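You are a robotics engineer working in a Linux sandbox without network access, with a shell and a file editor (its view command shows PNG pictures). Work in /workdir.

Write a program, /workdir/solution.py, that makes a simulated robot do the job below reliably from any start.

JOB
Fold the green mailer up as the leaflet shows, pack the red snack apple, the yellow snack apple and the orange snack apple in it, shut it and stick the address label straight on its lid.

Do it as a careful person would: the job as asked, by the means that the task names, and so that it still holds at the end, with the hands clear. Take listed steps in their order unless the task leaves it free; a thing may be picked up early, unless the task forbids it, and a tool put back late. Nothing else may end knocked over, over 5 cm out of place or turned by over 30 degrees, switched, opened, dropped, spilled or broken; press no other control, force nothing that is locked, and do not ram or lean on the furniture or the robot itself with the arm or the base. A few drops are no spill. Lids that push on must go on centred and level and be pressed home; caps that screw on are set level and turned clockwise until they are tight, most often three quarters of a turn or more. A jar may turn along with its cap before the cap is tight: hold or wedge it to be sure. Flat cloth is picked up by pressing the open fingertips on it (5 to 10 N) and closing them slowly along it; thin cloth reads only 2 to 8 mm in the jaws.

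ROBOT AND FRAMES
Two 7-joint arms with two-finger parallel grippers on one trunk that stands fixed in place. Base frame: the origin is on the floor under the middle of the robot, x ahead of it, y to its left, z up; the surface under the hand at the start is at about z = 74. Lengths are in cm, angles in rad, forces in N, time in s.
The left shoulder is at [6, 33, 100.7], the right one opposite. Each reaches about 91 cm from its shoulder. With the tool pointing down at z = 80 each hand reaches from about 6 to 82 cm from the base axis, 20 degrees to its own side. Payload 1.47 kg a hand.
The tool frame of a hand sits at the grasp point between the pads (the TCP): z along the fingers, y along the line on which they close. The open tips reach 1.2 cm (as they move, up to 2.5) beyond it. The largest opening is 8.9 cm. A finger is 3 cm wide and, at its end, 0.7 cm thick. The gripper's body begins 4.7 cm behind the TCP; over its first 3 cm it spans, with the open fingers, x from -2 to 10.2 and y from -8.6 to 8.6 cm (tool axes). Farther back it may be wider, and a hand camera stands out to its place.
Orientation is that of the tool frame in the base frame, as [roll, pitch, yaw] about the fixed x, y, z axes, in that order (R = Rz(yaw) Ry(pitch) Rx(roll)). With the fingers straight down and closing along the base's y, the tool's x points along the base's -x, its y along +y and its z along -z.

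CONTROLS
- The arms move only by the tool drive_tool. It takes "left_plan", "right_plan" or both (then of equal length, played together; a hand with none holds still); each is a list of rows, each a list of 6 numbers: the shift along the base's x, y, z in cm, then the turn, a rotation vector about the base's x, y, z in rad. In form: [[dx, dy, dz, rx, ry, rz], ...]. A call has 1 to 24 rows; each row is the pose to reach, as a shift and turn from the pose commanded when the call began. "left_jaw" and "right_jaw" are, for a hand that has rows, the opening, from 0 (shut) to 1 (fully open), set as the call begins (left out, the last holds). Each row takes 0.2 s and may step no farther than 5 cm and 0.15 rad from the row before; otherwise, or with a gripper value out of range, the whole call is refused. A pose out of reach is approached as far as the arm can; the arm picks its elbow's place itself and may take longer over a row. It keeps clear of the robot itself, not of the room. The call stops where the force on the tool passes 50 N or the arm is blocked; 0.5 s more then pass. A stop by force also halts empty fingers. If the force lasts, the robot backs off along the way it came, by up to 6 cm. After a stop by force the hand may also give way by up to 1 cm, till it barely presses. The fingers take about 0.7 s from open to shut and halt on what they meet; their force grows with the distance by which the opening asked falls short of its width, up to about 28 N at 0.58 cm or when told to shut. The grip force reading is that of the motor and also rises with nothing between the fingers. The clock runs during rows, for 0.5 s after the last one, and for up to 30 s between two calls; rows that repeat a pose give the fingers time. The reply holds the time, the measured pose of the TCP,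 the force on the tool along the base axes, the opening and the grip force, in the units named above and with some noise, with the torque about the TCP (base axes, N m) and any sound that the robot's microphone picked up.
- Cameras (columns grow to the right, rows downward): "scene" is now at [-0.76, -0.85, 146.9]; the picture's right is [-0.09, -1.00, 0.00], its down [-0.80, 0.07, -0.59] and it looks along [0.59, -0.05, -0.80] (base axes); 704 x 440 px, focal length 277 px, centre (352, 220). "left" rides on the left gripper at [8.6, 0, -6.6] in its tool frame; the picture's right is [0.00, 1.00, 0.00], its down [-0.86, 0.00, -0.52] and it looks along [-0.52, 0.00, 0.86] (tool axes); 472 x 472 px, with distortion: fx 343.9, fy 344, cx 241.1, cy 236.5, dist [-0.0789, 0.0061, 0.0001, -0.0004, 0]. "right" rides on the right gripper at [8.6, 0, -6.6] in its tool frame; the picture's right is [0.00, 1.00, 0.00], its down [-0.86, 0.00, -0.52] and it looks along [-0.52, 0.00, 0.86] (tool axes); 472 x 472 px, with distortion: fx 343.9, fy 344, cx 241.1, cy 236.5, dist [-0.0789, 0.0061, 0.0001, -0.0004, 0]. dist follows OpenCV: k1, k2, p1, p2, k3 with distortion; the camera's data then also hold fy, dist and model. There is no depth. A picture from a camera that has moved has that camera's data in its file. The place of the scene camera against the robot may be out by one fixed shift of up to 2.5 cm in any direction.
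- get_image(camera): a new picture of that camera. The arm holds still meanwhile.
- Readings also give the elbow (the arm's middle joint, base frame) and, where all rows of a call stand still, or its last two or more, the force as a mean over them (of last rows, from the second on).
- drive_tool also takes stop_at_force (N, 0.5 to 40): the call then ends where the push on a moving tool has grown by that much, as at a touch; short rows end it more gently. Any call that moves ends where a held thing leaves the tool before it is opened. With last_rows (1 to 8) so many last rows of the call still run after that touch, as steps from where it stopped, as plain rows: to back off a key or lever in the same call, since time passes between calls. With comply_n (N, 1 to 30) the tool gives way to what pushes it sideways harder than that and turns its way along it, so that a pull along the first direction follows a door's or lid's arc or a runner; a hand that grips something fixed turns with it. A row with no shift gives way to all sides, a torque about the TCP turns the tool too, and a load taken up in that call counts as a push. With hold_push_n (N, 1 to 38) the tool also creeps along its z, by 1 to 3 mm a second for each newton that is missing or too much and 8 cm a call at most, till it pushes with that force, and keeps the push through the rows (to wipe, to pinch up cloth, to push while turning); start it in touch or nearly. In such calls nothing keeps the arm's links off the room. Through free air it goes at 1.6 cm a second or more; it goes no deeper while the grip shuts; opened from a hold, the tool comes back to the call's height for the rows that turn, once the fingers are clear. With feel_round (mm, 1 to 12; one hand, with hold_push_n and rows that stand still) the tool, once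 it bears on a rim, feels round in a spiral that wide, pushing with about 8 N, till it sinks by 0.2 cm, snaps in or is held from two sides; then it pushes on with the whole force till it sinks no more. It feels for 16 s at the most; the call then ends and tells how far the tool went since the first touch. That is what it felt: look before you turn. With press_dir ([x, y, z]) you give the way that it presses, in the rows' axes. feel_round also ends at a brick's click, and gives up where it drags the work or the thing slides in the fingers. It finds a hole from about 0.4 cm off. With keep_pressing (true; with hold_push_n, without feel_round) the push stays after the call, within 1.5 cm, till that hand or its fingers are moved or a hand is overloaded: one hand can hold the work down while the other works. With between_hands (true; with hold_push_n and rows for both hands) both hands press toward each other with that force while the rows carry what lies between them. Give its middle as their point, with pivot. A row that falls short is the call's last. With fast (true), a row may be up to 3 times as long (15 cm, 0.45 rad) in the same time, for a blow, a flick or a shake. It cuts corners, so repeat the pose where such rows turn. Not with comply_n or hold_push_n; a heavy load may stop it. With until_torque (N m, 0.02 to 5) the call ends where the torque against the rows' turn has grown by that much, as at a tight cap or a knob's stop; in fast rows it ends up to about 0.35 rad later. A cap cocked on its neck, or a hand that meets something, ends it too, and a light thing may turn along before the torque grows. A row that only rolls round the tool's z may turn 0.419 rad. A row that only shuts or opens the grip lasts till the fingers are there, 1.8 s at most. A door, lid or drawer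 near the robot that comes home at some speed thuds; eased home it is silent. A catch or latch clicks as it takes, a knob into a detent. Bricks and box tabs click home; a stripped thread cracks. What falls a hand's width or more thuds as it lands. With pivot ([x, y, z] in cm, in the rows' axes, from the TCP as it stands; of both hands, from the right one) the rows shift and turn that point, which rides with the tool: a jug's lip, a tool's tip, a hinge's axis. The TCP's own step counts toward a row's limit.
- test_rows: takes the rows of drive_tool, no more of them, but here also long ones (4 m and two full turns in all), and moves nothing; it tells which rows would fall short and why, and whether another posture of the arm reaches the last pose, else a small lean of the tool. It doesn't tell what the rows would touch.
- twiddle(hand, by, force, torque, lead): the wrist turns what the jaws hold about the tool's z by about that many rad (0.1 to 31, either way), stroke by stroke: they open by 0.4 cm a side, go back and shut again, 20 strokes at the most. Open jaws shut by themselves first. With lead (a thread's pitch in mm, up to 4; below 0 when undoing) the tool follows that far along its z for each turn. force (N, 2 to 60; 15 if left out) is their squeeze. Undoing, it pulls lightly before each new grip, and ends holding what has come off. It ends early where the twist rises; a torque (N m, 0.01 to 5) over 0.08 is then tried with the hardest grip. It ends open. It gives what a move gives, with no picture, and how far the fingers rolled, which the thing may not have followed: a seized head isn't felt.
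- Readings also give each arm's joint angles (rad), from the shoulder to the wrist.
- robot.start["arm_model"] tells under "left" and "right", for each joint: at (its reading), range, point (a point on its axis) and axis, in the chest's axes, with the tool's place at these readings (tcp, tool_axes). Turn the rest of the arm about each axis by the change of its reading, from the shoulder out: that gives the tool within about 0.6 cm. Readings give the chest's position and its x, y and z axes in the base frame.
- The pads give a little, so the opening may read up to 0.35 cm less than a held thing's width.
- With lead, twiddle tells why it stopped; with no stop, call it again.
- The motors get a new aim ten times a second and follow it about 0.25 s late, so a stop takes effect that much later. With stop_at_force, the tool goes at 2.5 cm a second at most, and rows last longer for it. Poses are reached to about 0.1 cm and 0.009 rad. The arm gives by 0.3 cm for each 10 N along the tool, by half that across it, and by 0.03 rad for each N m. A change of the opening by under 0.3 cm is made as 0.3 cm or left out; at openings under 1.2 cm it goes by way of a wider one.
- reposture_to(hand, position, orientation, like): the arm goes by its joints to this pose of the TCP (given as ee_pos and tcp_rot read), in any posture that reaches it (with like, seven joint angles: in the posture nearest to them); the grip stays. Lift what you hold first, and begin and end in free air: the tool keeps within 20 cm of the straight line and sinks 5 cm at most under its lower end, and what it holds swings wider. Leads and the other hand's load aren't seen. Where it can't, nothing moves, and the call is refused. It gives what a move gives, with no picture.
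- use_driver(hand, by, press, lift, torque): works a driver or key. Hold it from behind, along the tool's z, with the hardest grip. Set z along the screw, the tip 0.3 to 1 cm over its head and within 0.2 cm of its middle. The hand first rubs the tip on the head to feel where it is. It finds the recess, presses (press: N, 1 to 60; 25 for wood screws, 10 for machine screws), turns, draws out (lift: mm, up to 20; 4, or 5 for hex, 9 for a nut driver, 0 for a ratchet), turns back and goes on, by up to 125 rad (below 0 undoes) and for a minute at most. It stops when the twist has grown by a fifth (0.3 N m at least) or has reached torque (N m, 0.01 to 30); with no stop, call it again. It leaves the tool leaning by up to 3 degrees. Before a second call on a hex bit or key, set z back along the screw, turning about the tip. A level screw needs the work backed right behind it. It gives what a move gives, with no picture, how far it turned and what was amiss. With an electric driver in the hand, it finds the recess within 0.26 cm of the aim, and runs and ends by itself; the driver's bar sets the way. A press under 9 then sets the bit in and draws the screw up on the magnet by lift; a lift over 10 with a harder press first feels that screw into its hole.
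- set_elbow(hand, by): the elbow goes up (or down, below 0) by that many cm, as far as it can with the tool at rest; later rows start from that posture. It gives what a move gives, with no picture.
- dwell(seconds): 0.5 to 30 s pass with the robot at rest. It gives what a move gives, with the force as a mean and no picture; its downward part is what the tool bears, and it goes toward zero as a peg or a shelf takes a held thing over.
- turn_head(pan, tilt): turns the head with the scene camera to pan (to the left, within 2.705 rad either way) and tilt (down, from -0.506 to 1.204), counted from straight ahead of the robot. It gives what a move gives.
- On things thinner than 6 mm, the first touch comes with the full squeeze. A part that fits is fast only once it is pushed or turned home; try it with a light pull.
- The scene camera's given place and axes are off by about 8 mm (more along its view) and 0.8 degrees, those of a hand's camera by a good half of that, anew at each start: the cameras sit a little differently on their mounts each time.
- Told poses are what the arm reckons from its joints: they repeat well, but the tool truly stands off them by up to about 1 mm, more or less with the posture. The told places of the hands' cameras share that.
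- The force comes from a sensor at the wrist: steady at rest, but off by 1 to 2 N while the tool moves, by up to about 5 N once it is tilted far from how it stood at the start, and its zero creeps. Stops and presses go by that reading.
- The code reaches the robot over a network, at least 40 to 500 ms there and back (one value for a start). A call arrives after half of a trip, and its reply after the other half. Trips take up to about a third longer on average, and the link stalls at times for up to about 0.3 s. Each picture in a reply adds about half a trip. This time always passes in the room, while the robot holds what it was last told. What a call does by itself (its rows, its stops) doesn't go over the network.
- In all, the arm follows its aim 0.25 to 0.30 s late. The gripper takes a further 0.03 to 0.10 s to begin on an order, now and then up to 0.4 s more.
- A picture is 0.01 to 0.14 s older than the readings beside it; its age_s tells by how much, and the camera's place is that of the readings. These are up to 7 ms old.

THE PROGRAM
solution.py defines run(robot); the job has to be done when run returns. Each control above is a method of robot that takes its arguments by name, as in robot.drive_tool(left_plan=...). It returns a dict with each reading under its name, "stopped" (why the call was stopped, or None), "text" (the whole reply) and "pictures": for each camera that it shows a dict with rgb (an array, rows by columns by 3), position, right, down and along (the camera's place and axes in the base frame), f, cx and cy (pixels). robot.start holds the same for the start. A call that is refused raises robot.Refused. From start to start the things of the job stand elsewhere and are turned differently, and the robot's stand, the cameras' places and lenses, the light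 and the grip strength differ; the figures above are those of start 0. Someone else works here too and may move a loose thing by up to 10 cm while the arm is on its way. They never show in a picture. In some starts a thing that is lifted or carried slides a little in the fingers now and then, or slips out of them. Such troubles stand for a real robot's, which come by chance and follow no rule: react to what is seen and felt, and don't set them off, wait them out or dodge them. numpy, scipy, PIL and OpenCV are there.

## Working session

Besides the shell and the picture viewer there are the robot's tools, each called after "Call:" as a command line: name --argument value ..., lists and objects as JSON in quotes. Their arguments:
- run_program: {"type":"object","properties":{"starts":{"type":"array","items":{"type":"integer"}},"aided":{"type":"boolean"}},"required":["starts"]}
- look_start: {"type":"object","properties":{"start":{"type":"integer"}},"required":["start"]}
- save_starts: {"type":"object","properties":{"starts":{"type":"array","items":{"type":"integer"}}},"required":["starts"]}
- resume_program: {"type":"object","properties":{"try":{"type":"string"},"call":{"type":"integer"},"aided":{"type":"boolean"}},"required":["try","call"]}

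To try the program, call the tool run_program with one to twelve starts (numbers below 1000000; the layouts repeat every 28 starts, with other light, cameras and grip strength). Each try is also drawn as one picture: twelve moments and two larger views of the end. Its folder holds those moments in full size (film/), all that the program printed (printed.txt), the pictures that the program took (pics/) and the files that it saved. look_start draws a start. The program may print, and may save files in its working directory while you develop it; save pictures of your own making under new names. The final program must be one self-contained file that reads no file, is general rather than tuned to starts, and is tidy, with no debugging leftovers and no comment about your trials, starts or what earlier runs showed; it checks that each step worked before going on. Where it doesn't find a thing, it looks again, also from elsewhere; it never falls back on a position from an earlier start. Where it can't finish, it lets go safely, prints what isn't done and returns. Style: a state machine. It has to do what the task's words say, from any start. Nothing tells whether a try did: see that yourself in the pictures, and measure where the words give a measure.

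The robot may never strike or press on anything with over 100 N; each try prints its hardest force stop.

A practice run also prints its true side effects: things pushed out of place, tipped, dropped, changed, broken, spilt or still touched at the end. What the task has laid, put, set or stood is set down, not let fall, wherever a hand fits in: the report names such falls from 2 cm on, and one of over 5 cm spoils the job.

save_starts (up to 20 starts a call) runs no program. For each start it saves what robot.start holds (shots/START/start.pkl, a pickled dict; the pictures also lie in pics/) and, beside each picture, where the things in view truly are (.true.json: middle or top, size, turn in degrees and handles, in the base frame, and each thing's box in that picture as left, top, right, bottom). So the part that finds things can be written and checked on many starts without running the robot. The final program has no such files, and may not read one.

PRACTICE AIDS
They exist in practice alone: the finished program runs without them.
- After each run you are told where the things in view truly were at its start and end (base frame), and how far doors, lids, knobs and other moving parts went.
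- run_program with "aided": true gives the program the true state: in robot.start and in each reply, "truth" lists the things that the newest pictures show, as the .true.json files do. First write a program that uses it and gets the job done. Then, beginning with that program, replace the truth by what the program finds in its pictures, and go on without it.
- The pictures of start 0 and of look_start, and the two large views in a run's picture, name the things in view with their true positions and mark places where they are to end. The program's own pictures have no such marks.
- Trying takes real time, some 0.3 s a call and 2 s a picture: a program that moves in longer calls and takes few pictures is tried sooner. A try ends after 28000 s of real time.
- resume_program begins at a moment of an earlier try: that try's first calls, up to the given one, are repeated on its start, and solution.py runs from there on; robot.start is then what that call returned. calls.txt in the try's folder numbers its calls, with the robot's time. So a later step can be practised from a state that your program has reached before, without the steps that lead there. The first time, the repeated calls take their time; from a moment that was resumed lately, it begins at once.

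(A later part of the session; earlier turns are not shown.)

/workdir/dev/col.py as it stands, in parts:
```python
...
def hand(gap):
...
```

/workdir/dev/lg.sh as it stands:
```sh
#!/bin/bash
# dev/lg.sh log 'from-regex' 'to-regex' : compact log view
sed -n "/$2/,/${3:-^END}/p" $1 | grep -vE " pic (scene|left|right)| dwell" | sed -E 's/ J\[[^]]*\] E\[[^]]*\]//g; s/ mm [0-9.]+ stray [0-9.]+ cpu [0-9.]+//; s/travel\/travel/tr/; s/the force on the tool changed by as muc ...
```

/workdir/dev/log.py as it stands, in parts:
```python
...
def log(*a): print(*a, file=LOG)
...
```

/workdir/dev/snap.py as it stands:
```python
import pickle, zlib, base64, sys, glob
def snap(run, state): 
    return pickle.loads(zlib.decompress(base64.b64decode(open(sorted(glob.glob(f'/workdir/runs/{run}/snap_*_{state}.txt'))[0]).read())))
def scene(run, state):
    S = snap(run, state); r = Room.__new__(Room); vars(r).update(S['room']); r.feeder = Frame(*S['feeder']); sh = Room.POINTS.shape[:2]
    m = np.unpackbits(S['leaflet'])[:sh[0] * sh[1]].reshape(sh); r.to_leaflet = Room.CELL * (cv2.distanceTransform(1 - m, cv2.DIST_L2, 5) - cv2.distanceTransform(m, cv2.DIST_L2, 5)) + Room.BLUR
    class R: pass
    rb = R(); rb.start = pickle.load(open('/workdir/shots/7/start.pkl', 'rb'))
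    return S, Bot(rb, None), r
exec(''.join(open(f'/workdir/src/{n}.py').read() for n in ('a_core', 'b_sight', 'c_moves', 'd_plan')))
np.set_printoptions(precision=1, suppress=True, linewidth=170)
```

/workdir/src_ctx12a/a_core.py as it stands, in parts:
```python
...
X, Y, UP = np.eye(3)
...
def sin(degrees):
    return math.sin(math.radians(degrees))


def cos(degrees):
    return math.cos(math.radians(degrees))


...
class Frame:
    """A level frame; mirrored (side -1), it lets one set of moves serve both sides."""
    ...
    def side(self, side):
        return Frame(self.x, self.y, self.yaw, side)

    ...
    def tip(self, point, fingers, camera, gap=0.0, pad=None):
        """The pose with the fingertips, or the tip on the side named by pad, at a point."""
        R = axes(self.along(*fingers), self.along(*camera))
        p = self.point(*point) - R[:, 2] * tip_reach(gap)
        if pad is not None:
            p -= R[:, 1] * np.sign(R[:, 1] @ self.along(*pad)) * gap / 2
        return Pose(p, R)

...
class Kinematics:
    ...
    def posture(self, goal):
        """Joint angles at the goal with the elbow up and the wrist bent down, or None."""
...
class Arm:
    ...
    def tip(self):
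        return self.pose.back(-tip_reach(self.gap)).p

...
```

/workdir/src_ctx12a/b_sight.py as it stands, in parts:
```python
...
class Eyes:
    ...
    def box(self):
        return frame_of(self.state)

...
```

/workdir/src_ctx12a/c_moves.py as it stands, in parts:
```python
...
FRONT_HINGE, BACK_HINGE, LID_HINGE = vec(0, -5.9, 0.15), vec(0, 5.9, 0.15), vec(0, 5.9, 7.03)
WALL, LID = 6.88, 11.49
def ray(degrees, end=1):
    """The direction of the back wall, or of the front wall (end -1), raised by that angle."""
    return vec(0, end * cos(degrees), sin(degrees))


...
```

```bash
cd /workdir; grep -n "PLAN" runs/060_start65/log.txt | cut -c1-700; W=220 dev/lg.sh runs/060_start65/log.txt '== front wall' 'Not done' | head -60
```

```text
23:PLAN edge [ 0.   41.89] right -60.5 feeder [60.18 43.13 74.  ] -122.24572256211435 (60.2, 43.2, 81.5, -122.0, 0) [(47.5, -33.2, 76.5), (63.2, -27.5, 76.6), (69.9, -16.4, 76.6)] {'back wall': ('r', 50, 4, -90), 'front wall': ('l', 50, 4, -90), 'right ears': ('r', 49, 0, -90), 'left ears': ('l', 49, 0, -90), 'left flap': ('l', 49, 0, -90), 'left latch': ('l', 49, 0, -90), 'right flap': ('r', 49, 0, -90), 'right latch': ('r', 49, 0, -90), 'pack': ('r', 49, 0, -90), 'close': ('r', 49, -6, -100)}
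== front wall call 72 t=143 apples [[47.5, -33.1], [63.5, -27.6], [64.9, -35.5]]
 74 149s lookout/tr L [-16.98 -2.66 15.46] F[0 0 0] g0.0
 75 151s lookout/tr L [-17.99 -2.99 17. ] F[0 0 0] g0.0
SEE 77 (49.86,4.98,-91.8) err [0.18 0.04 0.1 ] -0.2 tilt 0 | back=54
 78 156s pin_base/tr R [-1.14 2.48 10.18] F[-1 0 0] g0.0
 79 158s front_wall/pin_base/press R [-1.17 2.42 1.73] F[0 0 0] g0.0
 80 159s front_wall/pin_base/press R [-1.12 2.45 1.22] F[1 -1 4] g0.0
 81 160s pin_base/press/bear R [-1.14 2.48 1.2 ] F[2 -3 10] g0.0
 82 160s pin_base/press/bear R [-1.19 2.55 1.22] F[3 -3 14] g0.0
 83 161s pin_base/press/bear R [-1.2 2.54 1.21] F[3 -4 16] g0.0
 84 162s pin_base/press/bear R [-1.2 2.55 1.21] F[4 -5 19] g0.0
SEE 86 (50.00,5.07,-91.7) err [0.17 0.01 0.1 ] -0.3 tilt 0 | back=54/53
 87 165s raise_front_wall/tr L [-3.22 -15. 8.49] F[0 0 -1] g0.0 r [-1.11 2.43 1.21] F[4 -5 18] g0.0
 88 167s front_wall/raise_front_wall L [-3.21 -14. -3.54] F[0 0 0] g0.0 r [-1.11 2.43 1.21] F[3 -4 18] g0.0
 89 172s front_wall/raise_front_wall L [-3.21 -5.79 4.88] F[0 -3 2] g0.0 r [-1.15 2.89 1.22] F[0 3 14] g0.0
 90 174s front_wall/raise_front_wall L [-3.24 -13.96 6.01] F[0 0 0] g0.0 r [-1.15 2.89 1.22] F[0 2 14] g0.0
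 91 177s poise_at_front_wall/tr L [-1.98 -13.67 8.86] F[-1 0 -1] g0.0 r [-1.15 2.88 1.22] F[0 2 14] g0.0
SEE 93 (50.48,5.07,-92.1) err [0.17 0.03 0.1 ] 0.1 tilt 0 | front=51/49 back=54/51
 94 178s front_wall/pin_base R [-0.99 1.8 1.65] F[0 0 0] g0.0
 95 179s front_wall/pin_base/press R [-1.17 4.21 1.74] F[0 0 0] g0.0
 96 180s front_wall/pin_base/press R [-1.12 4.26 1.23] F[0 -1 4] g0.0
 97 181s pin_base/press/bear R [-1.15 4.3 1.21] F[2 -3 10] g0.0
 98 182s pin_base/press/bear R [-1.16 4.31 1.2 ] F[4 -4 15] g0.0
 99 182s pin_base/press/bear R [-1.16 4.31 1.2 ] F[4 -5 17] g0.0
 100 183s pin_base/press/bear R [-1.18 4.36 1.19] F[5 -5 18] g0.0
 101 184s poise_at_front_wall/tr L [-1.95 -13.67 8.89] F[-1 0 -1] g0.0 r [-1.18 4.37 1.19] F[5 -5 18] g0.0
 102 189s front_wall/fold_front_wall L [-1.93 -3.23 5.12] F[-1 -2 2] g0.0 r [-1.16 4.66 1.2 ] F[2 0 15] g0.0
 103 192s front_wall/fold_front_wall L [-1.91 -1.12 2.67] F[-2 -4 16] g0.0 r [-1.16 4.67 1.2 ] F[2 0 15] g0.0
 104 193s front_wall/fold_front_wall/bear L [-1.92 -1.05 2.47] F[-3 -6 20] g0.0 r [-1.16 4.67 1.2 ] F[1 1 15] g0.0
 105 193s front_wall/fold_front_wall/bear L [-1.92 -1.04 2.43] F[-4 -8 25] g0.0 r [-1.16 4.67 1.2 ] F[1 1 14] g0.0
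 106 197s front_wall/fold_front_wall L [-1.93 -10.89 11.14] F[-1 0 -1] g0.0 r [-1.17 4.67 1.2 ] F[2 0 16] g0.0
 107 200s front_wall/fold_front_wall R [14.88 -0.77 16.22] F[0 0 0] g0.0
 108 201s lookout/tr L [-18.03 -2.9 17.05] F[0 0 0] g0.0
SEE 110 (50.91,5.16,-92.0) err [0.15 0.1 0.1 ] -0.0 tilt 0 | front=88 back=51 RfrontE=-41/-39 LfrontE=-41/-39
 111 204s pin_base/tr R [-1.03 4.27 10.19] F[0 0 0] g0.0
 112 206s front_wall/pin_base/press R [-1.04 4.24 1.69] F[0 0 1] g0.0
 113 207s front_wall/pin_base/press R [-1.12 4.34 1.24] F[0 0 4] g0.0
 114 208s pin_base/press/bear R [-1.12 4.34 1.22] F[2 -2 9] g0.0
 115 209s pin_base/press/bear R [-1.14 4.36 1.21] F[3 -4 14] g0.0
 116 209s pin_base/press/bear R [-1.17 4.39 1.21] F[4 -5 16] g0.0
 117 210s pin_base/press/bear R [-1.33 4.63 1.19] F[0 -1 15] g0.0
 118 211s pin_base/press/bear R [-1.33 4.63 1.2 ] F[0 -2 17] g0.0
 119 213s poise_at_front_wall/tr L [-1.94 -13.65 8.91] F[0 0 -1] g0.0 r [-1.33 4.63 1.2 ] F[0 -2 17] g0.0
 120 218s front_wall/fold_front_wall L [-1.9 -3.27 5.07] F[-1 -2 0] g0.0 r [-1.33 4.63 1.2 ] F[0 -1 17] g0.0
 121 220s front_wall/fold_front_wall L [-1.93 -1.24 2.49] F[-3 -8 18] g0.0 r [-1.33 4.64 1.2 ] F[0 -1 16] g0.0
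 122 221s front_wall/fold_front_wall/bear L [-1.93 -1.22 2.44] F[-4 -10 23] g0.0 r [-1.32 4.65 1.2 ] F[0 -1 16] g0.0
 123 222s front_wall/fold_front_wall/bear L [-1.91 -1.22 2.4 ] F[-4 -11 24] g0.0 r [-1.32 4.65 1.2 ] F[0 0 16] g0.0
 124 223s front_wall/fold_front_wall/bear L [-1.91 -1.21 2.37] F[-7 -15 34] g0.0 r [-1.32 4.65 1.2 ] F[-1 0 15] g0.0
 125 224s front_wall/fold_front_wall/bear L [-1.91 -1.21 2.38] F[-5 -12 28] g0.0 r [-1.32 4.66 1.2 ] F[0 0 16] g0.0
 126 224s front_wall/fold_front_wall/bear L [-1.91 -1.2 2.38] F[-6 -14 32] g0.0 r [-1.32 4.66 1.2 ] F[-1 0 16] g0.0
 127 228s front_wall/fold_front_wall L [-1.98 -10.85 11.11] F[0 0 -1] g0.0 r [-1.32 4.67 1.2 ] F[0 -1 17] g0.0
 128 230s front_wall/fold_front_wall R [14.93 -0.82 15.91] F[0 0 0] g0.0
 129 232s lookout/tr L [-18.02 -3.02 17.01] F[0 0 0] g0.0
SEE 131 (51.16,5.29,-92.1) err [0.19 0.05 0.1 ] 0.1 tilt 0 | front=95 back=50 RfrontE=-41/-44 LfrontE=-41/-44
== right ears call 131 t=232 apples [[47.5, -33.1], [63.5, -27.6], [64.9, -35.5]]
 133 238s pick/tr R [30.51 11.83 14.05] F[0 -1 0] g8.88
 134 239s pick/tr R [32.44 13.44 13.73] F[0 0 0] g8.88
 136 240s clear_way/pick/take_apple R [32.52 13.35 8.75] F[0 0 0] g8.88
 137 243s clear_way/pick/take_apple R [32.49 13.35 2.74] F[0 0 0] g8.88
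 138 245s pick/take_apple/grip R [32.49 13.35 1.78] F[0 0 0] g5.4
```

```bash
cd /workdir; grep -n "PLAN" runs/060_start102/log.txt | cut -c1-700; sed -n '/== stick/,$p' runs/060_start102/log.txt | cut -c1-260 | head -75
```

```text
23:PLAN edge [-0.   31.94] right -74.75 feeder [41.7  11.45 74.  ] -102.0723939284053 (41.8, 11.5, 81.5, -102.0, 0) [(37.7, -45.4, 76.5), (52.5, -40.2, 76.6), (54.8, -51.9, 76.6)] {'back wall': ('r', 40, -22, -90), 'front wall': ('l', 40, -22, -90), 'right ears': ('r', 42, -24, -90), 'left ears': ('l', 39, -28, -90), 'left flap': ('l', 54, -24, -110), 'left latch': ('l', 48, -16, -90), 'right flap': ('r', 51, -10, -100), 'right latch': ('r', 51, -10, -100), 'pack': ('r', 48, -10, -90), 'close': ('r', 45, -18, -100)}
== stick call 576 t=1035 apples []
  577 1038s lookout/travel/travel R [18.02 -2.92 16.94] F[0 0 0] g0.0 J[-0.3 -0.4  0.2  2.6  0.1  1.   1.6] E[ -1 -30 129]
  578 1038s pic scene look/track/view
  579 1038s pic right look/track/view
SEE 579 (45.39,-17.87,-100.9) err [0.11 0.14 0.1 ] -0.1 tilt 0 mm 0.255 stray 0.000 cpu 0.1 | front=89/89 back=90/91 lid=92/91 tuck=88/88 Router=90/90 Rtop=85/89 Rinner=95/90 RfrontE=92 RbackE=95 Rwing=95/95 Louter=90/90 Ltop=85/87 Linner=95/92 LfrontE=92/90 L
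  580 1041s hover_label/travel/travel L [-1.38 -4.34 21.13] F[3 1 1] g0.03 J[-0.3  0.3  1.2  2.4  2.9  0.8  1.6] E[ 18  32 128]
  581 1042s dwell
  582 1043s stick/hover_label L [-1.13 -4.56 15.11] F[3 1 2] g0.03 J[-0.2  0.5  1.   2.4  2.8  0.9  1.4] E[ 24  32 124]
  583 1043s pic scene stick/hanging_label/view
  584 1043s pic left stick/hanging_label/view
  585 1046s hanging_label/travel/travel l [-1.17 -4.52 15.14] F[4 1 2] g0.03 J[-0.2  0.5  1.   2.4  2.8  0.9  1.4] E[ 24  32 124] R [ 3.27  6.31 26.67] F[0 0 0] g0.0 J[-0.  -0.1  0.2  1.9  0.   1.3  0.7] E[  9 -32 130]
  586 1047s dwell
  587 1047s pic right stick/hanging_label/view
  588 1049s hanging_label/travel/travel R [ 7.99  0.23 26.78] F[0 0 0] g0.0 J[-0.1 -0.3  0.3  2.2  0.1  1.3  1.9] E[  2 -31 130]
  589 1049s pic right stick/hanging_label/view
LABEL 589 73 {'x': -0.07, 'y': -0.0, 'yaw': -0.14, 'droop': -21.1, 'sag': -10.52, 'curl': -3.02} truth (44.4, -19.0, 87.1, -103.0, 33) (45.5, -18.0, 74.1, -101.0, 0)
  590 1049s pic scene stick/track/view
  591 1049s pic right stick/track/view
SEE 591 (45.43,-17.85,-101.0)  mm 1.419 stray 0.000 cpu 0.1 | front=89/89 back=90/91 lid=92/91 tuck=88/88 Router=90/90 Rtop=85/89 Rinner=95/90 RfrontE=92/90 RbackE=95 Rwing=95/95 Louter=90 Ltop=85/87 Linner=95/92 LfrontE=92 LbackE=95 Lwing=95
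  592 1052s stick/lay_label L [-0.12 -2.91 13.25] F[3 1 2] g0.03 J[-0.1  0.6  0.9  2.3  2.8  0.9  1.4] E[ 27  31 122]
  593 1056s stick/lay_label L [-0.59 -3.67  9.01] F[2 1 1] g0.03 J[-0.1  0.7  1.   2.1  2.8  0.4  1.7] E[ 27  31 122]
  594 1058s lay_label/travel/travel R [ 5.08  3.32 12.26] F[0 0 0] g0.0 J[-0.1 -0.   0.3  2.3  0.   0.9  2. ] E[ 10 -32 130]
  595 1059s stick/lay_label/dab R [5.05 3.38 7.92] F[0 0 0] g0.0 J[-0.1  0.1  0.3  2.4 -0.   0.7  2. ] E[ 13 -32 130]
  596 1060s stick/lay_label/dab R [5.03 3.36 7.14] F[0 0 1] g0.0 J[-0.1  0.1  0.3  2.4 -0.   0.7  2. ] E[ 13 -32 129] STOP stopped in row 5 (right hand): the force on the tool changed by as much as was asked; the 
  597 1061s stick/lay_label/dab R [5.07 3.42 8.05] F[0 0 0] g0.0 J[-0.1  0.1  0.3  2.4 -0.   0.7  2. ] E[ 13 -32 130]
  598 1062s stick/lay_label/dab R [2.18 3.46 7.91] F[0 0 0] g0.0 J[-0.1  0.1  0.4  2.3 -0.1  0.7  2.1] E[ 14 -32 129]
  599 1064s stick/lay_label/dab R [2.17 3.52 7.14] F[0 0 1] g0.0 J[-0.1  0.1  0.4  2.3 -0.1  0.7  2.1] E[ 14 -32 129] STOP stopped in row 5 (right hand): the force on the tool changed by as much as was asked; the 
  600 1064s stick/lay_label/dab R [2.19 3.47 8.03] F[0 0 0] g0.0 J[-0.1  0.1  0.4  2.3 -0.1  0.7  2.1] E[ 14 -32 129]
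  601 1066s stick/lay_label/dab R [5.13 0.35 7.85] F[0 0 0] g0.0 J[-0.1 -0.   0.3  2.5  0.   0.7  2. ] E[ 10 -32 130]
  602 1068s stick/lay_label/dab R [5.1  0.38 7.04] F[0 0 1] g0.0 J[-0.1 -0.   0.3  2.5  0.   0.7  2. ] E[ 11 -32 130] STOP stopped in row 6 (right hand): the force on the tool changed by as much as was asked; the 
  603 1068s stick/lay_label/dab R [5.14 0.33 7.94] F[0 0 0] g0.0 J[-0.1 -0.   0.3  2.5  0.   0.7  2. ] E[ 10 -32 130]
  604 1069s stick/lay_label R [3.77 1.37 8.4 ] F[0 0 0] g0.0 J[-0.1 -0.   0.3  2.5  0.2  0.7  1.8] E[ 10 -32 130]
  605 1070s stick/lay_label/press R [3.76 1.34 7.89] F[0 0 0] g0.0 J[-0.1 -0.   0.3  2.5  0.2  0.6  1.8] E[ 10 -32 130]
  606 1071s stick/lay_label/press R [3.73 1.36 7.26] F[ 0 -1  2] g0.0 J[-0.1 -0.   0.3  2.5  0.2  0.6  1.8] E[ 11 -32 130]
  607 1072s lay_label/press/bear R [3.73 1.36 7.25] F[ 0 -2  4] g0.0 J[-0.1 -0.   0.3  2.5  0.2  0.6  1.8] E[ 11 -32 130]
  608 1073s lay_label/press/bear R [3.72 1.37 7.25] F[ 1 -3  6] g0.0 J[-0.1 -0.   0.3  2.5  0.2  0.6  1.8] E[ 11 -32 130]
  609 1074s stick/lay_label/grip L [-0.53 -3.65  9.01] F[2 1 1] g1.6 J[-0.1  0.7  1.   2.1  2.8  0.4  1.7] E[ 27  31 122] r [3.72 1.38 7.25] F[ 1 -2  6] g0.0 J[-0.1 -0.   0.3  2.5  0.2  0.6  1.8] E[ 11 -32 130]
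  610 1076s stick/lay_label L [-2.55 -6.19 10.22] F[3 1 1] g1.6 J[-0.2  0.6  1.1  2.3  2.8  0.4  1.7] E[ 24  32 124] r [3.68 1.42 7.26] F[-1  0  5] g0.0 J[-0.1  0.   0.3  2.5  0.2  0.6  1.8] E[ 11 -32 130]
  611 1078s stick/lay_label L [-12.45  -9.21  22.16] F[2 1 1] g1.6 J[-1.2  0.6  2.   2.4  2.7  0.   1.8] E[ 16  46 126] r [3.69 1.42 7.26] F[-1  0  5] g0.0 J[-0.1  0.   0.3  2.5  0.2  0.6  1.8] E[ 11 -32 130]
  612 1080s stick/lay_label R [ 9.78  1.29 15.95] F[ 0  0 -1] g0.0 J[-0.2 -0.2  0.2  2.4  0.2  0.9  1.7] E[  4 -32 130]
  613 1085s stand_aside/travel/travel L [-42.28 -16.47  34.4 ] F[1 1 1] g1.6 J[-1.2  1.2  2.3  1.8  2.5 -1.6 -1.6] E[ 20  55 115]
  614 1087s stand_aside/travel/travel L [-53.2  -18.96  38.49] F[1 0 0] g1.6 J[-1.6  0.2  1.7  1.5  2.9 -1.6 -3. ] E[ 11  39 129]
  615 1088s stand_aside/untwist L [-53.6  -16.63  38.5 ] F[1 0 0] g1.6 J[-1.2  0.2  1.3  1.4  2.9 -1.7 -3.1] E[ 13  38 129]
  616 1089s back_off/grip R [ 9.73  1.3  15.89] F[0 0 0] g3.01 J[-0.2 -0.2  0.2  2.4  0.2  0.9  1.7] E[  4 -32 130]
  617 1090s back_off R [11.15  1.28 29.88] F[0 0 0] g3.01 J[-0.2 -0.4  0.2  2.1  0.2  1.3  1.7] E[  1 -31 130]
  618 1097s stand_aside/travel/travel L [-52.97 -17.61  43.03] F[1 0 0] g1.6 J[-1.5  0.9  2.4  1.7  2.4 -1.7 -2.7] E[ 10  53 122]
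  619 1098s stand_aside/travel/travel L [-53.27 -18.94  38.54] F[1 0 0] g1.6 J[-1.6  0.2  1.7  1.5  2.9 -1.7 -3. ] E[ 11  39 129]
  620 1099s back_off/stand_aside/untwist L [-53.67 -16.55  38.56] F[1 0 1] g1.6 J[-1.2  0.2  1.3  1.4  2.9 -1.7 -3.1] E[ 13  38 129]
  621 1100s lookout/travel/travel R [18.11 -3.01 16.96] F[0 0 0] g0.0 J[-0.2 -0.5  0.2  2.6  0.1  1.   1.6] E[ -2 -30 129]
  622 1100s pic scene look/track/view
  623 1100s pic right look/track/view
SEE 623 (45.47,-17.82,-101.2) err [0.08 0.04 0.1 ] 0.2 tilt 0 mm 1.067 stray 0.000 cpu 0.1 | front=89/89 back=90/91 lid=92/92 tuck=88/88 Router=90/90 Rtop=85/89 Rinner=95/90 RfrontE=92/90 RbackE=95 Rwing=95/95 Louter=90/90 Ltop=85/87 Linner=95/92 LfrontE=92 Lb
  624 1107s stand_aside/travel/travel L [-52.89 -17.78  43.03] F[1 0 1] g1.6 J[-1.5  0.9  2.4  1.7  2.4 -1.7 -2.7] E[ 10  53 122]
  625 1109s stand_aside/travel/travel L [-53.05 -19.09  38.55] F[1 0 1] g1.6 J[-1.6  0.2  1.7  1.5  2.9 -1.7 -3. ] E[ 11  39 129]
  626 1110s back_off/stand_aside/untwist L [-53.72 -16.29  38.64] F[0 0 0] g1.6 J[-1.2  0.2  1.3  1.4  2.9 -1.7 -3.1] E[ 14  38 129]
== smooth call 626 t=1110 apples []
  627 1116s stand_aside/travel/travel L [-52.82 -17.71  43.04] F[1 0 0] g1.6 J[-1.5  0.9  2.4  1.7  2.4 -1.7 -2.7] E[ 10  53 122]
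  628 1118s stand_aside/travel/travel L [-53.15 -19.12  38.51] F[1 0 0] g1.6 J[-1.6  0.2  1.7  1.5  2.9 -1.7 -3. ] E[ 11  39 129]
  629 1118s smooth/stand_aside/untwist L [-53.55 -17.    38.59] F[0 0 0] g1.6 J[-1.3  0.2  1.4  1.4  2.9 -1.7 -3.1] E[ 13  38 129]
TROUBLE smooth the left arm fell short
  630 1120s back_off/grip R [18.06 -2.98 16.94] F[0 0 0] g3.01 J[-0.2 -0.5  0.2  2.6  0.1  1.   1.6] E[ -2 -30 129]
  631 1121s back_off R [18.12 -3.01 30.96] F[0 0 0] g3.01 J[-0.2 -0.5  0.1  2.2  0.1  1.4  1.6] E[ -3 -30 129]
  632 1128s stand_aside/travel/travel L [-52.82 -17.75  43.02] F[1 0 0] g1.6 J[-1.5  0.9  2.4  1.7  2.4 -1.7 -2.7] E[ 10  53 122]
  633 1129s stand_aside/travel/travel L [-53.19 -19.06  38.5 ] F[0 0 0] g1.6 J[-1.6  0.3  1.7  1.5  2.9 -1.7 -3. ] E[ 11  40 129]
  634 1130s back_off/stand_aside/untwist L [-53.71 -16.19  38.59] F[1 0 0] g1.6 J[-1.2  0.2  1.3  1.4  2.9 -1.7 -3.1] E[ 14  39 129]
  635 1131s lookout/travel/travel R [18.03 -3.05 16.98] F[0 0 0] g0.0 J[-0.2 -0.4  0.2  2.6  0.1  1.   1.6] E[ -2 -30 129]
  636 1131s pic scene look/track/view
  637 1131s pic right look/track/view
SEE 637 (45.49,-17.80,-101.1) err [0.09 0.03 0.1 ] 0.1 tilt 0 mm 1.052 stray 0.000 cpu 0.1 | front=89/89 back=90/91 lid=92/92 tuck=88/88 Router=90/90 Rtop=85/89 Rinner=95/90 RfrontE=92/90 RbackE=95 Rwing=95/95 Louter=90/90 Ltop=85/87 Linner=95/92 LfrontE=92 Lb
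  638 1138s stand_aside/travel/travel L [-52.9  -17.65  42.96] F[0 0 0] g1.6 J[-1.5  0.9  2.4  1.7  2.4 -1.7 -2.7] E[ 10  54 122]
  639 1140s stand_aside/travel/travel L [-53.21 -19.03  38.46] F[0 1 1] g1.6 J[-1.6  0.2  1.7  1.5  2.9 -1.7 -3. ] E[ 11  39 129]
  640 1141s back_off/stand_aside/untwist L [-53.64 -16.17  38.72] F[0 0 0] g1.6 J[-1.2  0.2  1.3  1.4  2.9 -1.7 -3.1] E[ 14  38 129]
== smooth call 640 t=1141 apples []
  641 1147s stand_aside/travel/travel L [-52.94 -17.69  42.95] F[1 0 0] g1.6 J[-1.5  0.9  2.4  1.7  2.4 -1.7 -2.7] E[ 10  53 122]
  642 1148s stand_aside/travel/travel L [-53.23 -19.06  38.48] F[0 0 0] g1.6 J[-1.6  0.2  1.7  1.5  2.9 -1.7 -3. ] E[ 11  39 129]
```

```bash
cd /workdir; cat > dev/j6.py <<'EOF'
import re, sys, collections
low = collections.defaultdict(list)
for run in sys.argv[1:]:
    for l in open(run + '/log.txt'):
        for m in re.finditer(r' ([LR]) \[[^\]]*\] F\[[^\]]*\] g\S+ J\[([^\]]*)\]', l):
            q = [float(x) for x in m[2].split()]
            if q[5] < 0.25: low[l.split()[2], m[1]].append(f"{run.split('start')[1]}:{l.split()[0]}({q[2]},{q[4]},{q[5]})")
for k, v in low.items(): print(k, len(v), ' '.join(v[:14]))
EOF
python3 dev/j6.py runs/051_* runs/053_* runs/060_* | cut -c1-420; for r in runs/060_* runs/051_*; do grep -E "stick/lay_label L" $r/log.txt | tail -1 | sed -E "s|.*L \[[^]]*\] F\[[^]]*\] g[0-9.]+ (J\[[^]]*\]).*|$r \1|"; done
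```

```text
('flap/raise_side', 'L') 16 32:189(1.0,1.5,0.2) 32:190(1.0,1.6,0.2) 39:182(0.9,1.7,0.2) 45:177(1.0,1.8,0.1) 45:178(0.9,1.9,0.1) 29:226(1.0,1.6,0.2) 31:214(1.0,1.8,0.1) 31:215(1.0,1.9,0.1) 38:224(1.1,1.8,0.1) 38:225(1.0,1.9,0.1) 42:175(1.0,2.0,0.2) 42:176(0.9,2.1,0.2) 51:202(1.1,1.5,0.2) 51:203(1.1,1.6,0.2)
('front_wall/raise_front_wall', 'L') 9 41:100(-0.0,-1.3,0.2) 37:88(-0.2,-1.4,0.1) 43:123(-0.1,-1.2,0.2) 55:70(2.0,-0.9,-0.2) 55:71(0.6,-0.5,0.2) 64:108(-0.1,-1.2,0.2) 65:88(-0.2,-1.3,0.1) 71:121(-0.2,-1.1,0.2) 79:85(-0.1,-1.2,0.2)
('front_wall/pin_base/press', 'R') 26 48:88(0.9,1.6,0.2) 48:89(0.9,1.7,0.2) 48:103(0.9,1.5,0.2) 48:104(0.9,1.5,0.2) 48:123(0.8,1.4,0.2) 48:124(0.8,1.5,0.2) 49:76(0.7,1.3,0.2) 49:77(0.8,1.3,0.2) 49:91(0.7,1.2,0.2) 49:92(0.7,1.2,0.2) 28:76(0.8,1.3,0.2) 28:77(0.8,1.3,0.2) 28:91(0.8,1.2,0.2) 28:92(0.8,1.2,0.2)
('pin_base/press/bear', 'R') 35 48:90(0.9,1.7,0.2) 48:91(0.9,1.7,0.2) 48:125(0.8,1.5,0.2) 48:126(0.8,1.5,0.2) 49:78(0.8,1.3,0.2) 49:79(0.8,1.3,0.2) 49:80(0.8,1.3,0.2) 49:93(0.7,1.2,0.2) 49:94(0.7,1.2,0.2) 49:95(0.7,1.3,0.2) 28:78(0.8,1.3,0.2) 28:79(0.8,1.3,0.2) 28:80(0.8,1.3,0.2) 28:93(0.8,1.2,0.2)
('front_wall/pin_base', 'R') 6 48:102(0.9,1.6,0.2) 49:90(0.7,1.3,0.2) 28:90(0.8,1.3,0.2) 38:133(-2.1,0.6,0.2) 51:115(0.9,0.7,0.2) 79:91(0.8,0.9,0.2)
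('front_wall/fold_front_wall', 'L') 1 48:106(-0.4,1.3,0.2)
('back_off/grip', 'L') 1 48:107(-0.4,1.2,0.2)
('back_off/grip', 'R') 1 48:109(0.9,1.5,0.2)
('poise_at_front_wall/travel/travel', 'L') 4 50:98(-0.2,0.8,0.2) 50:106(-0.2,0.8,0.2) 102:151(0.1,0.8,0.2) 102:159(0.1,0.8,0.2)
('pack/pick/take_apple', 'R') 11 28:336(-0.1,-0.7,0.2) 29:373(-0.1,-0.7,0.2) 31:350(-0.1,0.0,0.2) 38:360(-0.2,0.2,0.2) 42:314(0.1,-0.3,0.2) 57:319(-0.1,-0.7,0.2) 63:328(0.1,-0.2,0.2) 70:338(-0.2,0.2,0.2) 71:355(0.0,-0.2,0.2) 79:336(-0.0,-0.1,0.2) 80:375(0.1,-0.8,0.2)
('pick/take_apple/grip', 'R') 11 28:337(-0.1,-0.7,0.2) 29:374(-0.1,-0.7,0.2) 31:351(-0.1,0.0,0.2) 38:361(-0.2,0.2,0.2) 42:315(0.1,-0.3,0.2) 57:320(-0.1,-0.7,0.2) 63:329(0.1,-0.2,0.2) 70:339(-0.2,0.2,0.2) 71:356(0.0,-0.2,0.2) 79:337(-0.0,-0.1,0.2) 80:376(0.1,-0.8,0.2)
('wing/fold_wing/flatten', 'R') 10 28:402(-1.6,0.8,0.2) 28:403(-1.6,0.8,0.2) 31:417(-1.6,0.9,0.2) 31:418(-1.6,0.9,0.2) 38:426(-1.6,0.9,0.2) 38:427(-1.6,0.9,0.2) 58:430(-1.6,0.8,0.1) 58:431(-1.6,0.8,0.1) 79:401(-1.6,0.7,0.2) 79:402(-1.6,0.7,0.2)
('sweep_back_wall/travel/travel', 'L') 2 37:62(-0.4,-1.9,0.2) 65:62(-0.3,-1.9,0.2)
('back_wall/sweep_back_wall/press', 'L') 3 37:63(-0.3,-2.1,0.2) 37:64(-0.3,-2.1,0.2) 65:63(-0.3,-2.1,0.2)
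('sweep_back_wall/press/bear', 'L') 2 37:65(-0.3,-2.1,0.2) 37:66(-0.3,-2.1,0.2)
('back_wall/sweep_back_wall', 'L') 3 37:70(-0.4,-1.5,0.2) 55:53(-0.0,-1.5,0.2) 65:70(-0.4,-1.5,0.2)
('crease/crease_lid', 'R') 2 40:463(1.3,-0.1,0.2) 40:464(1.3,-0.1,0.2)
('stick/lay_label', 'L') 1 102:611(2.0,2.7,0.0)
('stand_aside/travel/travel', 'L') 36 102:613(2.3,2.5,-1.6) 102:614(1.7,2.9,-1.6) 102:618(2.4,2.4,-1.7) 102:619(1.7,2.9,-1.7) 102:624(2.4,2.4,-1.7) 102:625(1.7,2.9,-1.7) 102:627(2.4,2.4,-1.7) 102:628(1.7,2.9,-1.7) 102:632(2.4,2.4,-1.7) 102:633(1.7,2.9,-1.7) 102:638(2.4,2.4,-1.7) 102:639(1.7,2.9,-1.7) 102:641(2.4,2.4,-1.7) 102:642(1.7,2.9,-1.7)
('stand_aside/untwist', 'L') 1 102:615(1.3,2.9,-1.7)
('back_off/stand_aside/untwist', 'L') 12 102:620(1.3,2.9,-1.7) 102:626(1.3,2.9,-1.7) 102:634(1.3,2.9,-1.7) 102:640(1.3,2.9,-1.7) 102:648(1.3,2.9,-1.7) 102:654(1.3,2.9,-1.7) 102:662(1.3,2.9,-1.7) 102:668(1.3,2.9,-1.7) 102:676(1.3,2.9,-1.7) 102:682(1.3,2.9,-1.7) 102:690(1.3,2.9,-1.7) 102:696(1.3,2.9,-1.7)
('smooth/stand_aside/untwist', 'L') 5 102:629(1.4,2.9,-1.7) 102:643(1.3,2.9,-1.7) 102:657(1.3,2.9,-1.7) 102:671(1.3,2.9,-1.7) 102:685(1.3,2.9,-1.7)
runs/060_start102 J[-1.2  0.6  2.   2.4  2.7  0.   1.8]
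runs/060_start57 J[-0.6 -0.6  0.8  2.7  1.8  1.2 -0.1]
runs/060_start62 J[-0.6 -0.5  0.8  2.7  1.7  1.2 -0.1]
runs/060_start63 J[-0.4 -0.6  0.7  2.8  1.8  1.1 -0.1]
runs/060_start64 J[-0.2 -0.7  0.4  2.8  1.7  0.9 -0. ]
runs/060_start70 J[ 0.  -0.3  0.5  2.6  1.9  0.9  2.9]
runs/060_start71 J[-0.1 -0.4  0.3  2.7  1.6  1.  -0.1]
runs/060_start75 J[-0.3 -0.5  0.6  2.7  1.7  1.1 -0.1]
runs/060_start79 J[-0.3 -0.6  0.6  2.8  1.8  1.  -0.1]
runs/060_start80 J[-0.5 -0.5  1.   2.6  1.9  1.2  3. ]
runs/051_start32 J[-0.2 -0.5  0.5  2.8  1.7  1.  -0.1]
runs/051_start33 J[-0.3 -0.5  0.6  2.7  1.7  1.  -0.1]
runs/051_start39 J[-0.3 -0.5  0.5  2.7  1.7  1.  -0.1]
runs/051_start41 J[-0.  -0.5  0.4  2.8  1.7  0.9 -0.1]
runs/051_start44 J[-0.6 -0.2  0.2  2.6  1.2  1.5  2.8]
runs/051_start45 J[-0.2 -0.5  0.5  2.7  1.7  1.  -0.1]
runs/051_start46 J[-0.4 -0.5  0.8  2.7  1.9  1.  -0.1]
runs/051_start48 J[ 0.1 -0.5  0.2  2.8  1.7  0.8 -0.1]
runs/051_start49 J[-0.1 -0.5  0.4  2.7  1.7  0.9 -0.1]
runs/051_start50 J[-0.  -0.5  0.3  2.7  1.7  0.9 -0.1]
runs/051_start53 J[-0.1 -0.5  0.4  2.7  1.7  0.9 -0.1]
runs/051_start54 J[-0.2 -0.5  0.5  2.7  1.8  1.  -0.1]
```

```bash
cd /workdir; cat > dev/r65.py <<'EOF'
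exec(open('/workdir/dev/snap.py').read())
S, bot, room = scene('060_start65', 'right_ears')
np.set_printoptions(precision=2)
def lid_grip2(hand, box, back, lid, s):
    along = ray(back + lid)
    return box.side(hand.side).tip(BACK_HINGE + WALL * ray(back) + 7 * X + 9.9 * along, -X * sin(s) - along * cos(s), along)
for arm, boxes in ((bot.left, [(49.9, 4, -90), (51.2, 5.3, -92), (53, 6, -92), (57, 5, -90), (49.4, 0, -90), (45, -20, -90), (40, -22, -90)]), (bot.right, [(49.4, 0, -90), (51.2, 5.3, -92), (57, 0, -90), (42, -24, -90)])):
  for b in boxes:
    for back in (50, 88):
      line = f'{arm.name} {b} back {back}:'
      for s in (72, 82, 92, 102):
        g = lid_grip2(arm, Frame(*b), back, 0, s); qs = [arm.kinematics.posture(p) for p in (g.back(11) + 2 * UP, g.back(7), g)]
        line += f' | {s}: ' + ' '.join('--' if q is None else f'{q[3]:.2f}' for q in qs) + (f' {qs[2][4:]}' if qs[2] is not None else '')
      print(line)
EOF
python3 dev/r65.py; grep -h PLAN runs/051_*/log.txt runs/053_*/log.txt runs/060_*/log.txt | sed -E "s/.*edge \[ *[-0-9.]+ +([0-9.]+) *\].*('front wall': \([^)]*\)), ('right ears': \([^)]*\)), ('left ears': \([^)]*\)).*/\1 \2 \3 \4/" | sort -n | uniq
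```

```text
left (49.9, 4, -90) back 50: | 72: 0.85 1.00 1.18 [ 1.21  1.64 -1.52] | 82: 1.17 1.24 1.34 [ 1.37  1.62 -1.63] | 92: 1.38 1.41 1.47 [ 1.53  1.63 -1.73] | 102: 1.55 1.55 1.57 [ 1.69  1.68 -1.83]
left (49.9, 4, -90) back 88: | 72: 1.89 1.94 1.98 [ 1.32  1.38 -2.36] | 82: 1.88 1.92 1.97 [ 1.41  1.52 -2.46] | 92: 1.84 1.88 1.94 [ 1.5   1.66 -2.54] | 102: 1.79 1.82 1.89 [ 1.57  1.81 -2.6 ]
left (51.2, 5.3, -92) back 50: | 72: -- 0.65 0.97 [ 1.2   1.71 -1.44] | 82: 0.91 1.02 1.17 [ 1.34  1.67 -1.56] | 92: 1.19 1.24 1.32 [ 1.5   1.67 -1.67] | 102: 1.39 1.40 1.44 [ 1.66  1.7  -1.77]
left (51.2, 5.3, -92) back 88: | 72: 1.76 1.82 1.88 [ 1.27  1.42 -2.34] | 82: 1.74 1.79 1.86 [ 1.37  1.56 -2.43] | 92: 1.70 1.75 1.83 [ 1.45  1.7  -2.5 ] | 102: 1.65 1.69 1.79 [ 1.53  1.84 -2.55]
left (53, 6, -92) back 50: | 72: -- -- 0.74 [ 1.2   1.76 -1.36] | 82: 0.64 0.82 1.02 [ 1.34  1.69 -1.5 ] | 92: 1.04 1.10 1.20 [ 1.5   1.68 -1.62] | 102: 1.27 1.29 1.34 [ 1.66  1.69 -1.72]
left (53, 6, -92) back 88: | 72: 1.67 1.73 1.80 [ 1.26  1.44 -2.31] | 82: 1.65 1.71 1.78 [ 1.36  1.57 -2.4 ] | 92: 1.61 1.66 1.75 [ 1.45  1.7  -2.46] | 102: 1.56 1.61 1.70 [ 1.54  1.84 -2.51]
left (57, 5, -90) back 50: | 72: -- -- -- | 82: -- -- 0.71 [ 1.38  1.68 -1.36] | 92: 0.83 0.89 0.99 [ 1.54  1.64 -1.52] | 102: 1.13 1.13 1.16 [ 1.7   1.65 -1.64]
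left (57, 5, -90) back 88: | 72: 1.56 1.62 1.67 [ 1.29  1.42 -2.26] | 82: 1.55 1.60 1.66 [ 1.4   1.54 -2.34] | 92: 1.51 1.56 1.63 [ 1.5   1.67 -2.41] | 102: 1.46 1.50 1.58 [ 1.6   1.81 -2.45]
left (49.4, 0, -90) back 50: | 72: 0.99 1.10 1.22 [ 1.25  1.58 -1.52] | 82: 1.27 1.31 1.38 [ 1.42  1.57 -1.64] | 92: 1.47 1.48 1.50 [ 1.58  1.59 -1.75] | 102: 1.62 1.61 1.61 [ 1.75  1.64 -1.86]
left (49.4, 0, -90) back 88: | 72: 1.95 1.99 2.01 [ 1.38  1.32 -2.36] | 82: 1.95 1.97 1.99 [ 1.48  1.46 -2.47] | 92: 1.91 1.94 1.97 [ 1.57  1.62 -2.55] | 102: 1.86 1.88 1.93 [ 1.64  1.78 -2.62]
left (45, -20, -90) back 50: | 72: 1.35 1.34 1.30 [ 1.46  1.31 -1.5 ] | 82: 1.56 1.52 1.44 [ 1.67  1.31 -1.66] | 92: 1.72 1.65 1.55 [ 1.88  1.35 -1.81] | 102: 1.83 1.75 1.63 [ 2.08  1.43 -1.94]
left (45, -20, -90) back 88: | 72: 2.11 2.07 1.97 [ 1.72  1.02 -2.34] | 82: 2.14 2.09 1.98 [ 1.85  1.19 -2.49] | 92: 2.12 2.07 1.98 [ 1.95  1.38 -2.6 ] | 102: 2.07 2.02 1.94 [ 2.03  1.58 -2.68]
left (40, -22, -90) back 50: | 72: 1.60 1.58 1.52 [ 1.54  1.25 -1.59] | 82: 1.77 1.73 1.63 [ 1.75  1.28 -1.75] | 92: 1.91 1.84 1.73 [ 1.96  1.34 -1.9 ] | 102: 2.01 1.93 1.79 [ 2.15  1.45 -2.02]
left (40, -22, -90) back 88: | 72: 2.27 2.22 2.09 [ 1.82  0.97 -2.4 ] | 82: 2.29 2.24 2.11 [ 1.95  1.16 -2.55] | 92: 2.28 2.22 2.11 [ 2.04  1.37 -2.67] | 102: 2.23 2.17 2.08 [ 2.11  1.58 -2.75]
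right (49.4, 0, -90) back 50: | 72: 0.99 1.10 1.23 [ 1.25  1.58 -1.52] | 82: 1.27 1.32 1.38 [ 1.42  1.57 -1.64] | 92: 1.47 1.48 1.50 [ 1.58  1.59 -1.75] | 102: 1.62 1.61 1.61 [ 1.75  1.64 -1.86]
right (49.4, 0, -90) back 88: | 72: 1.95 1.99 2.01 [ 1.38  1.32 -2.36] | 82: 1.95 1.97 2.00 [ 1.48  1.46 -2.47] | 92: 1.91 1.94 1.97 [ 1.57  1.62 -2.55] | 102: 1.86 1.88 1.93 [ 1.64  1.78 -2.62]
right (51.2, 5.3, -92) back 50: | 72: 1.03 1.10 1.17 [ 1.32  1.5  -1.47] | 82: 1.31 1.32 1.34 [ 1.5   1.48 -1.61] | 92: 1.50 1.49 1.47 [ 1.68  1.5  -1.74] | 102: 1.65 1.61 1.57 [ 1.86  1.56 -1.85]
right (51.2, 5.3, -92) back 88: | 72: 1.98 1.99 1.96 [ 1.49  1.22 -2.33] | 82: 1.98 1.98 1.96 [ 1.6   1.37 -2.45] | 92: 1.95 1.95 1.94 [ 1.69  1.54 -2.54] | 102: 1.90 1.89 1.90 [ 1.77  1.7  -2.62]
right (57, 0, -90) back 50: | 72: -- -- -- | 82: -- 0.55 0.76 [ 1.42  1.61 -1.37] | 92: 0.96 0.98 1.02 [ 1.58  1.58 -1.53] | 102: 1.21 1.19 1.18 [ 1.76  1.59 -1.66]
right (57, 0, -90) back 88: | 72: 1.62 1.66 1.68 [ 1.35  1.35 -2.24] | 82: 1.62 1.65 1.67 [ 1.47  1.47 -2.34] | 92: 1.59 1.61 1.64 [ 1.57  1.61 -2.41] | 102: 1.53 1.55 1.60 [ 1.67  1.75 -2.47]
right (42, -24, -90) back 50: | 72: 0.72 1.02 1.34 [ 0.97  1.87 -1.7 ] | 82: 1.02 1.20 1.45 [ 1.09  1.86 -1.76] | 92: 1.23 1.35 1.55 [ 1.21  1.87 -1.82] | 102: 1.40 1.49 1.65 [ 1.34  1.9  -1.88]
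right (42, -24, -90) back 88: | 72: 1.74 1.87 2.04 [ 0.97  1.66 -2.5 ] | 82: 1.70 1.82 1.99 [ 1.03  1.78 -2.56] | 92: 1.65 1.76 1.95 [ 1.09  1.9  -2.61] | 102: 1.59 1.70 1.90 [ 1.14  2.02 -2.65]
26.86 'front wall': ('l', 35, -2, -90) 'right ears': ('r', 48, 0, -90) 'left ears': ('l', 48, -10, -90)
26.97 'front wall': ('l', 35, 0, -90) 'right ears': ('r', 48, 0, -90) 'left ears': ('l', 48, 0, -90)
27.06 'front wall': ('l', 35, 0, -90) 'right ears': ('r', 48, 0, -90) 'left ears': ('l', 48, -10, -90)
27.07 'front wall': ('l', 35, 0, -90) 'right ears': ('r', 45, -4, -90) 'left ears': ('l', 48, -10, -100)
27.2 'front wall': ('l', 35, 0, -90) 'right ears': ('r', 48, 0, -90) 'left ears': ('l', 45, -14, -90)
31.93 'front wall': ('l', 40, 0, -90) 'right ears': ('r', 48, 0, -90) 'left ears': ('l', 48, -10, -90)
31.94 'front wall': ('l', 40, -22, -90) 'right ears': ('r', 42, -24, -90) 'left ears': ('l', 39, -28, -90)
31.98 'front wall': ('l', 40, 0, -90) 'right ears': ('r', 48, 0, -90) 'left ears': ('l', 48, -10, -90)
31.98 'front wall': ('l', 40, 4, -90) 'right ears': ('r', 42, -12, -90) 'left ears': ('l', 48, -10, -100)
32. 'front wall': ('l', 40, -22, -90) 'right ears': ('r', 42, -24, -90) 'left ears': ('l', 40, -28, -90)
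32.07 'front wall': ('l', 40, 0, -90) 'right ears': ('r', 48, 0, -90) 'left ears': ('l', 48, -10, -90)
32.09 'front wall': ('l', 40, -6, -90) 'right ears': ('r', 48, -12, -90) 'left ears': ('l', 48, -16, -90)
32.09 'front wall': ('l', 40, 0, -90) 'right ears': ('r', 48, 0, -90) 'left ears': ('l', 48, -10, -90)
32.1 'front wall': ('l', 40, 0, -90) 'right ears': ('r', 48, -6, -90) 'left ears': ('l', 48, -16, -90)
32.12 'front wall': ('l', 40, -2, -90) 'right ears': ('r', 45, -4, -90) 'left ears': ('l', 42, -14, -90)
32.19 'front wall': ('l', 40, -6, -90) 'right ears': ('r', 48, -12, -90) 'left ears': ('l', 48, -16, -90)
32.23 'front wall': ('l', 40, -4, -90) 'right ears': ('r', 48, -8, -90) 'left ears': ('l', 48, -16, -90)
32.41 'front wall': ('l', 41, -22, -90) 'right ears': ('r', 42, -24, -90) 'left ears': ('l', 40, -28, -90)
36.89 'front wall': ('l', 45, -2, -90) 'right ears': ('r', 48, -4, -90) 'left ears': ('l', 48, -12, -90)
36.93 'front wall': ('l', 45, 0, -90) 'right ears': ('r', 48, 0, -90) 'left ears': ('l', 48, -10, -90)
36.93 'front wall': ('l', 45, 8, -90) 'right ears': ('r', 48, 0, -90) 'left ears': ('l', 48, -10, -90)
36.94 'front wall': ('l', 45, 0, -90) 'right ears': ('r', 48, 0, -90) 'left ears': ('l', 48, -10, -90)
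36.95 'front wall': ('l', 45, -2, -90) 'right ears': ('r', 48, -2, -90) 'left ears': ('l', 48, -10, -90)
36.95 'front wall': ('l', 45, 0, -90) 'right ears': ('r', 48, 0, -90) 'left ears': ('l', 48, 0, -90)
37.04 'front wall': ('l', 45, -2, -90) 'right ears': ('r', 48, -4, -90) 'left ears': ('l', 48, -10, -90)
37.1 'front wall': ('l', 45, 0, -90) 'right ears': ('r', 48, 0, -90) 'left ears': ('l', 48, -10, -90)
37.1 'front wall': ('l', 45, 0, -90) 'right ears': ('r', 48, 0, -90) 'left ears': ('l', 48, 0, -90)
37.12 'front wall': ('l', 45, 0, -90) 'right ears': ('r', 48, 0, -90) 'left ears': ('l', 48, -10, -90)
37.13 'front wall': ('l', 45, 2, -90) 'right ears': ('r', 48, 0, -90) 'left ears': ('l', 48, -10, -90)
37.14 'front wall': ('l', 45, 0, -90) 'right ears': ('r', 48, 0, -90) 'left ears': ('l', 48, -14, -90)
37.16 'front wall': ('l', 45, 0, -90) 'right ears': ('r', 48, 0, -90) 'left ears': ('l', 48, -10, -90)
37.3 'front wall': ('l', 45, 0, -90) 'right ears': ('r', 48, 0, -90) 'left ears': ('l', 48, 0, -90)
41.68 'front wall': ('l', 50, 4, -90) 'right ears': ('r', 49, 0, -90) 'left ears': ('l', 49, 0, -90)
41.77 'front wall': ('l', 50, 0, -90) 'right ears': ('r', 49, 0, -90) 'left ears': ('l', 49, 0, -90)
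41.89 'front wall': ('l', 50, 4, -90) 'right ears': ('r', 49, 0, -90) 'left ears': ('l', 49, 0, -90)
42.19 'front wall': ('l', 50, 0, -90) 'right ears': ('r', 50, 0, -90) 'left ears': ('l', 50, 0, -90)
```

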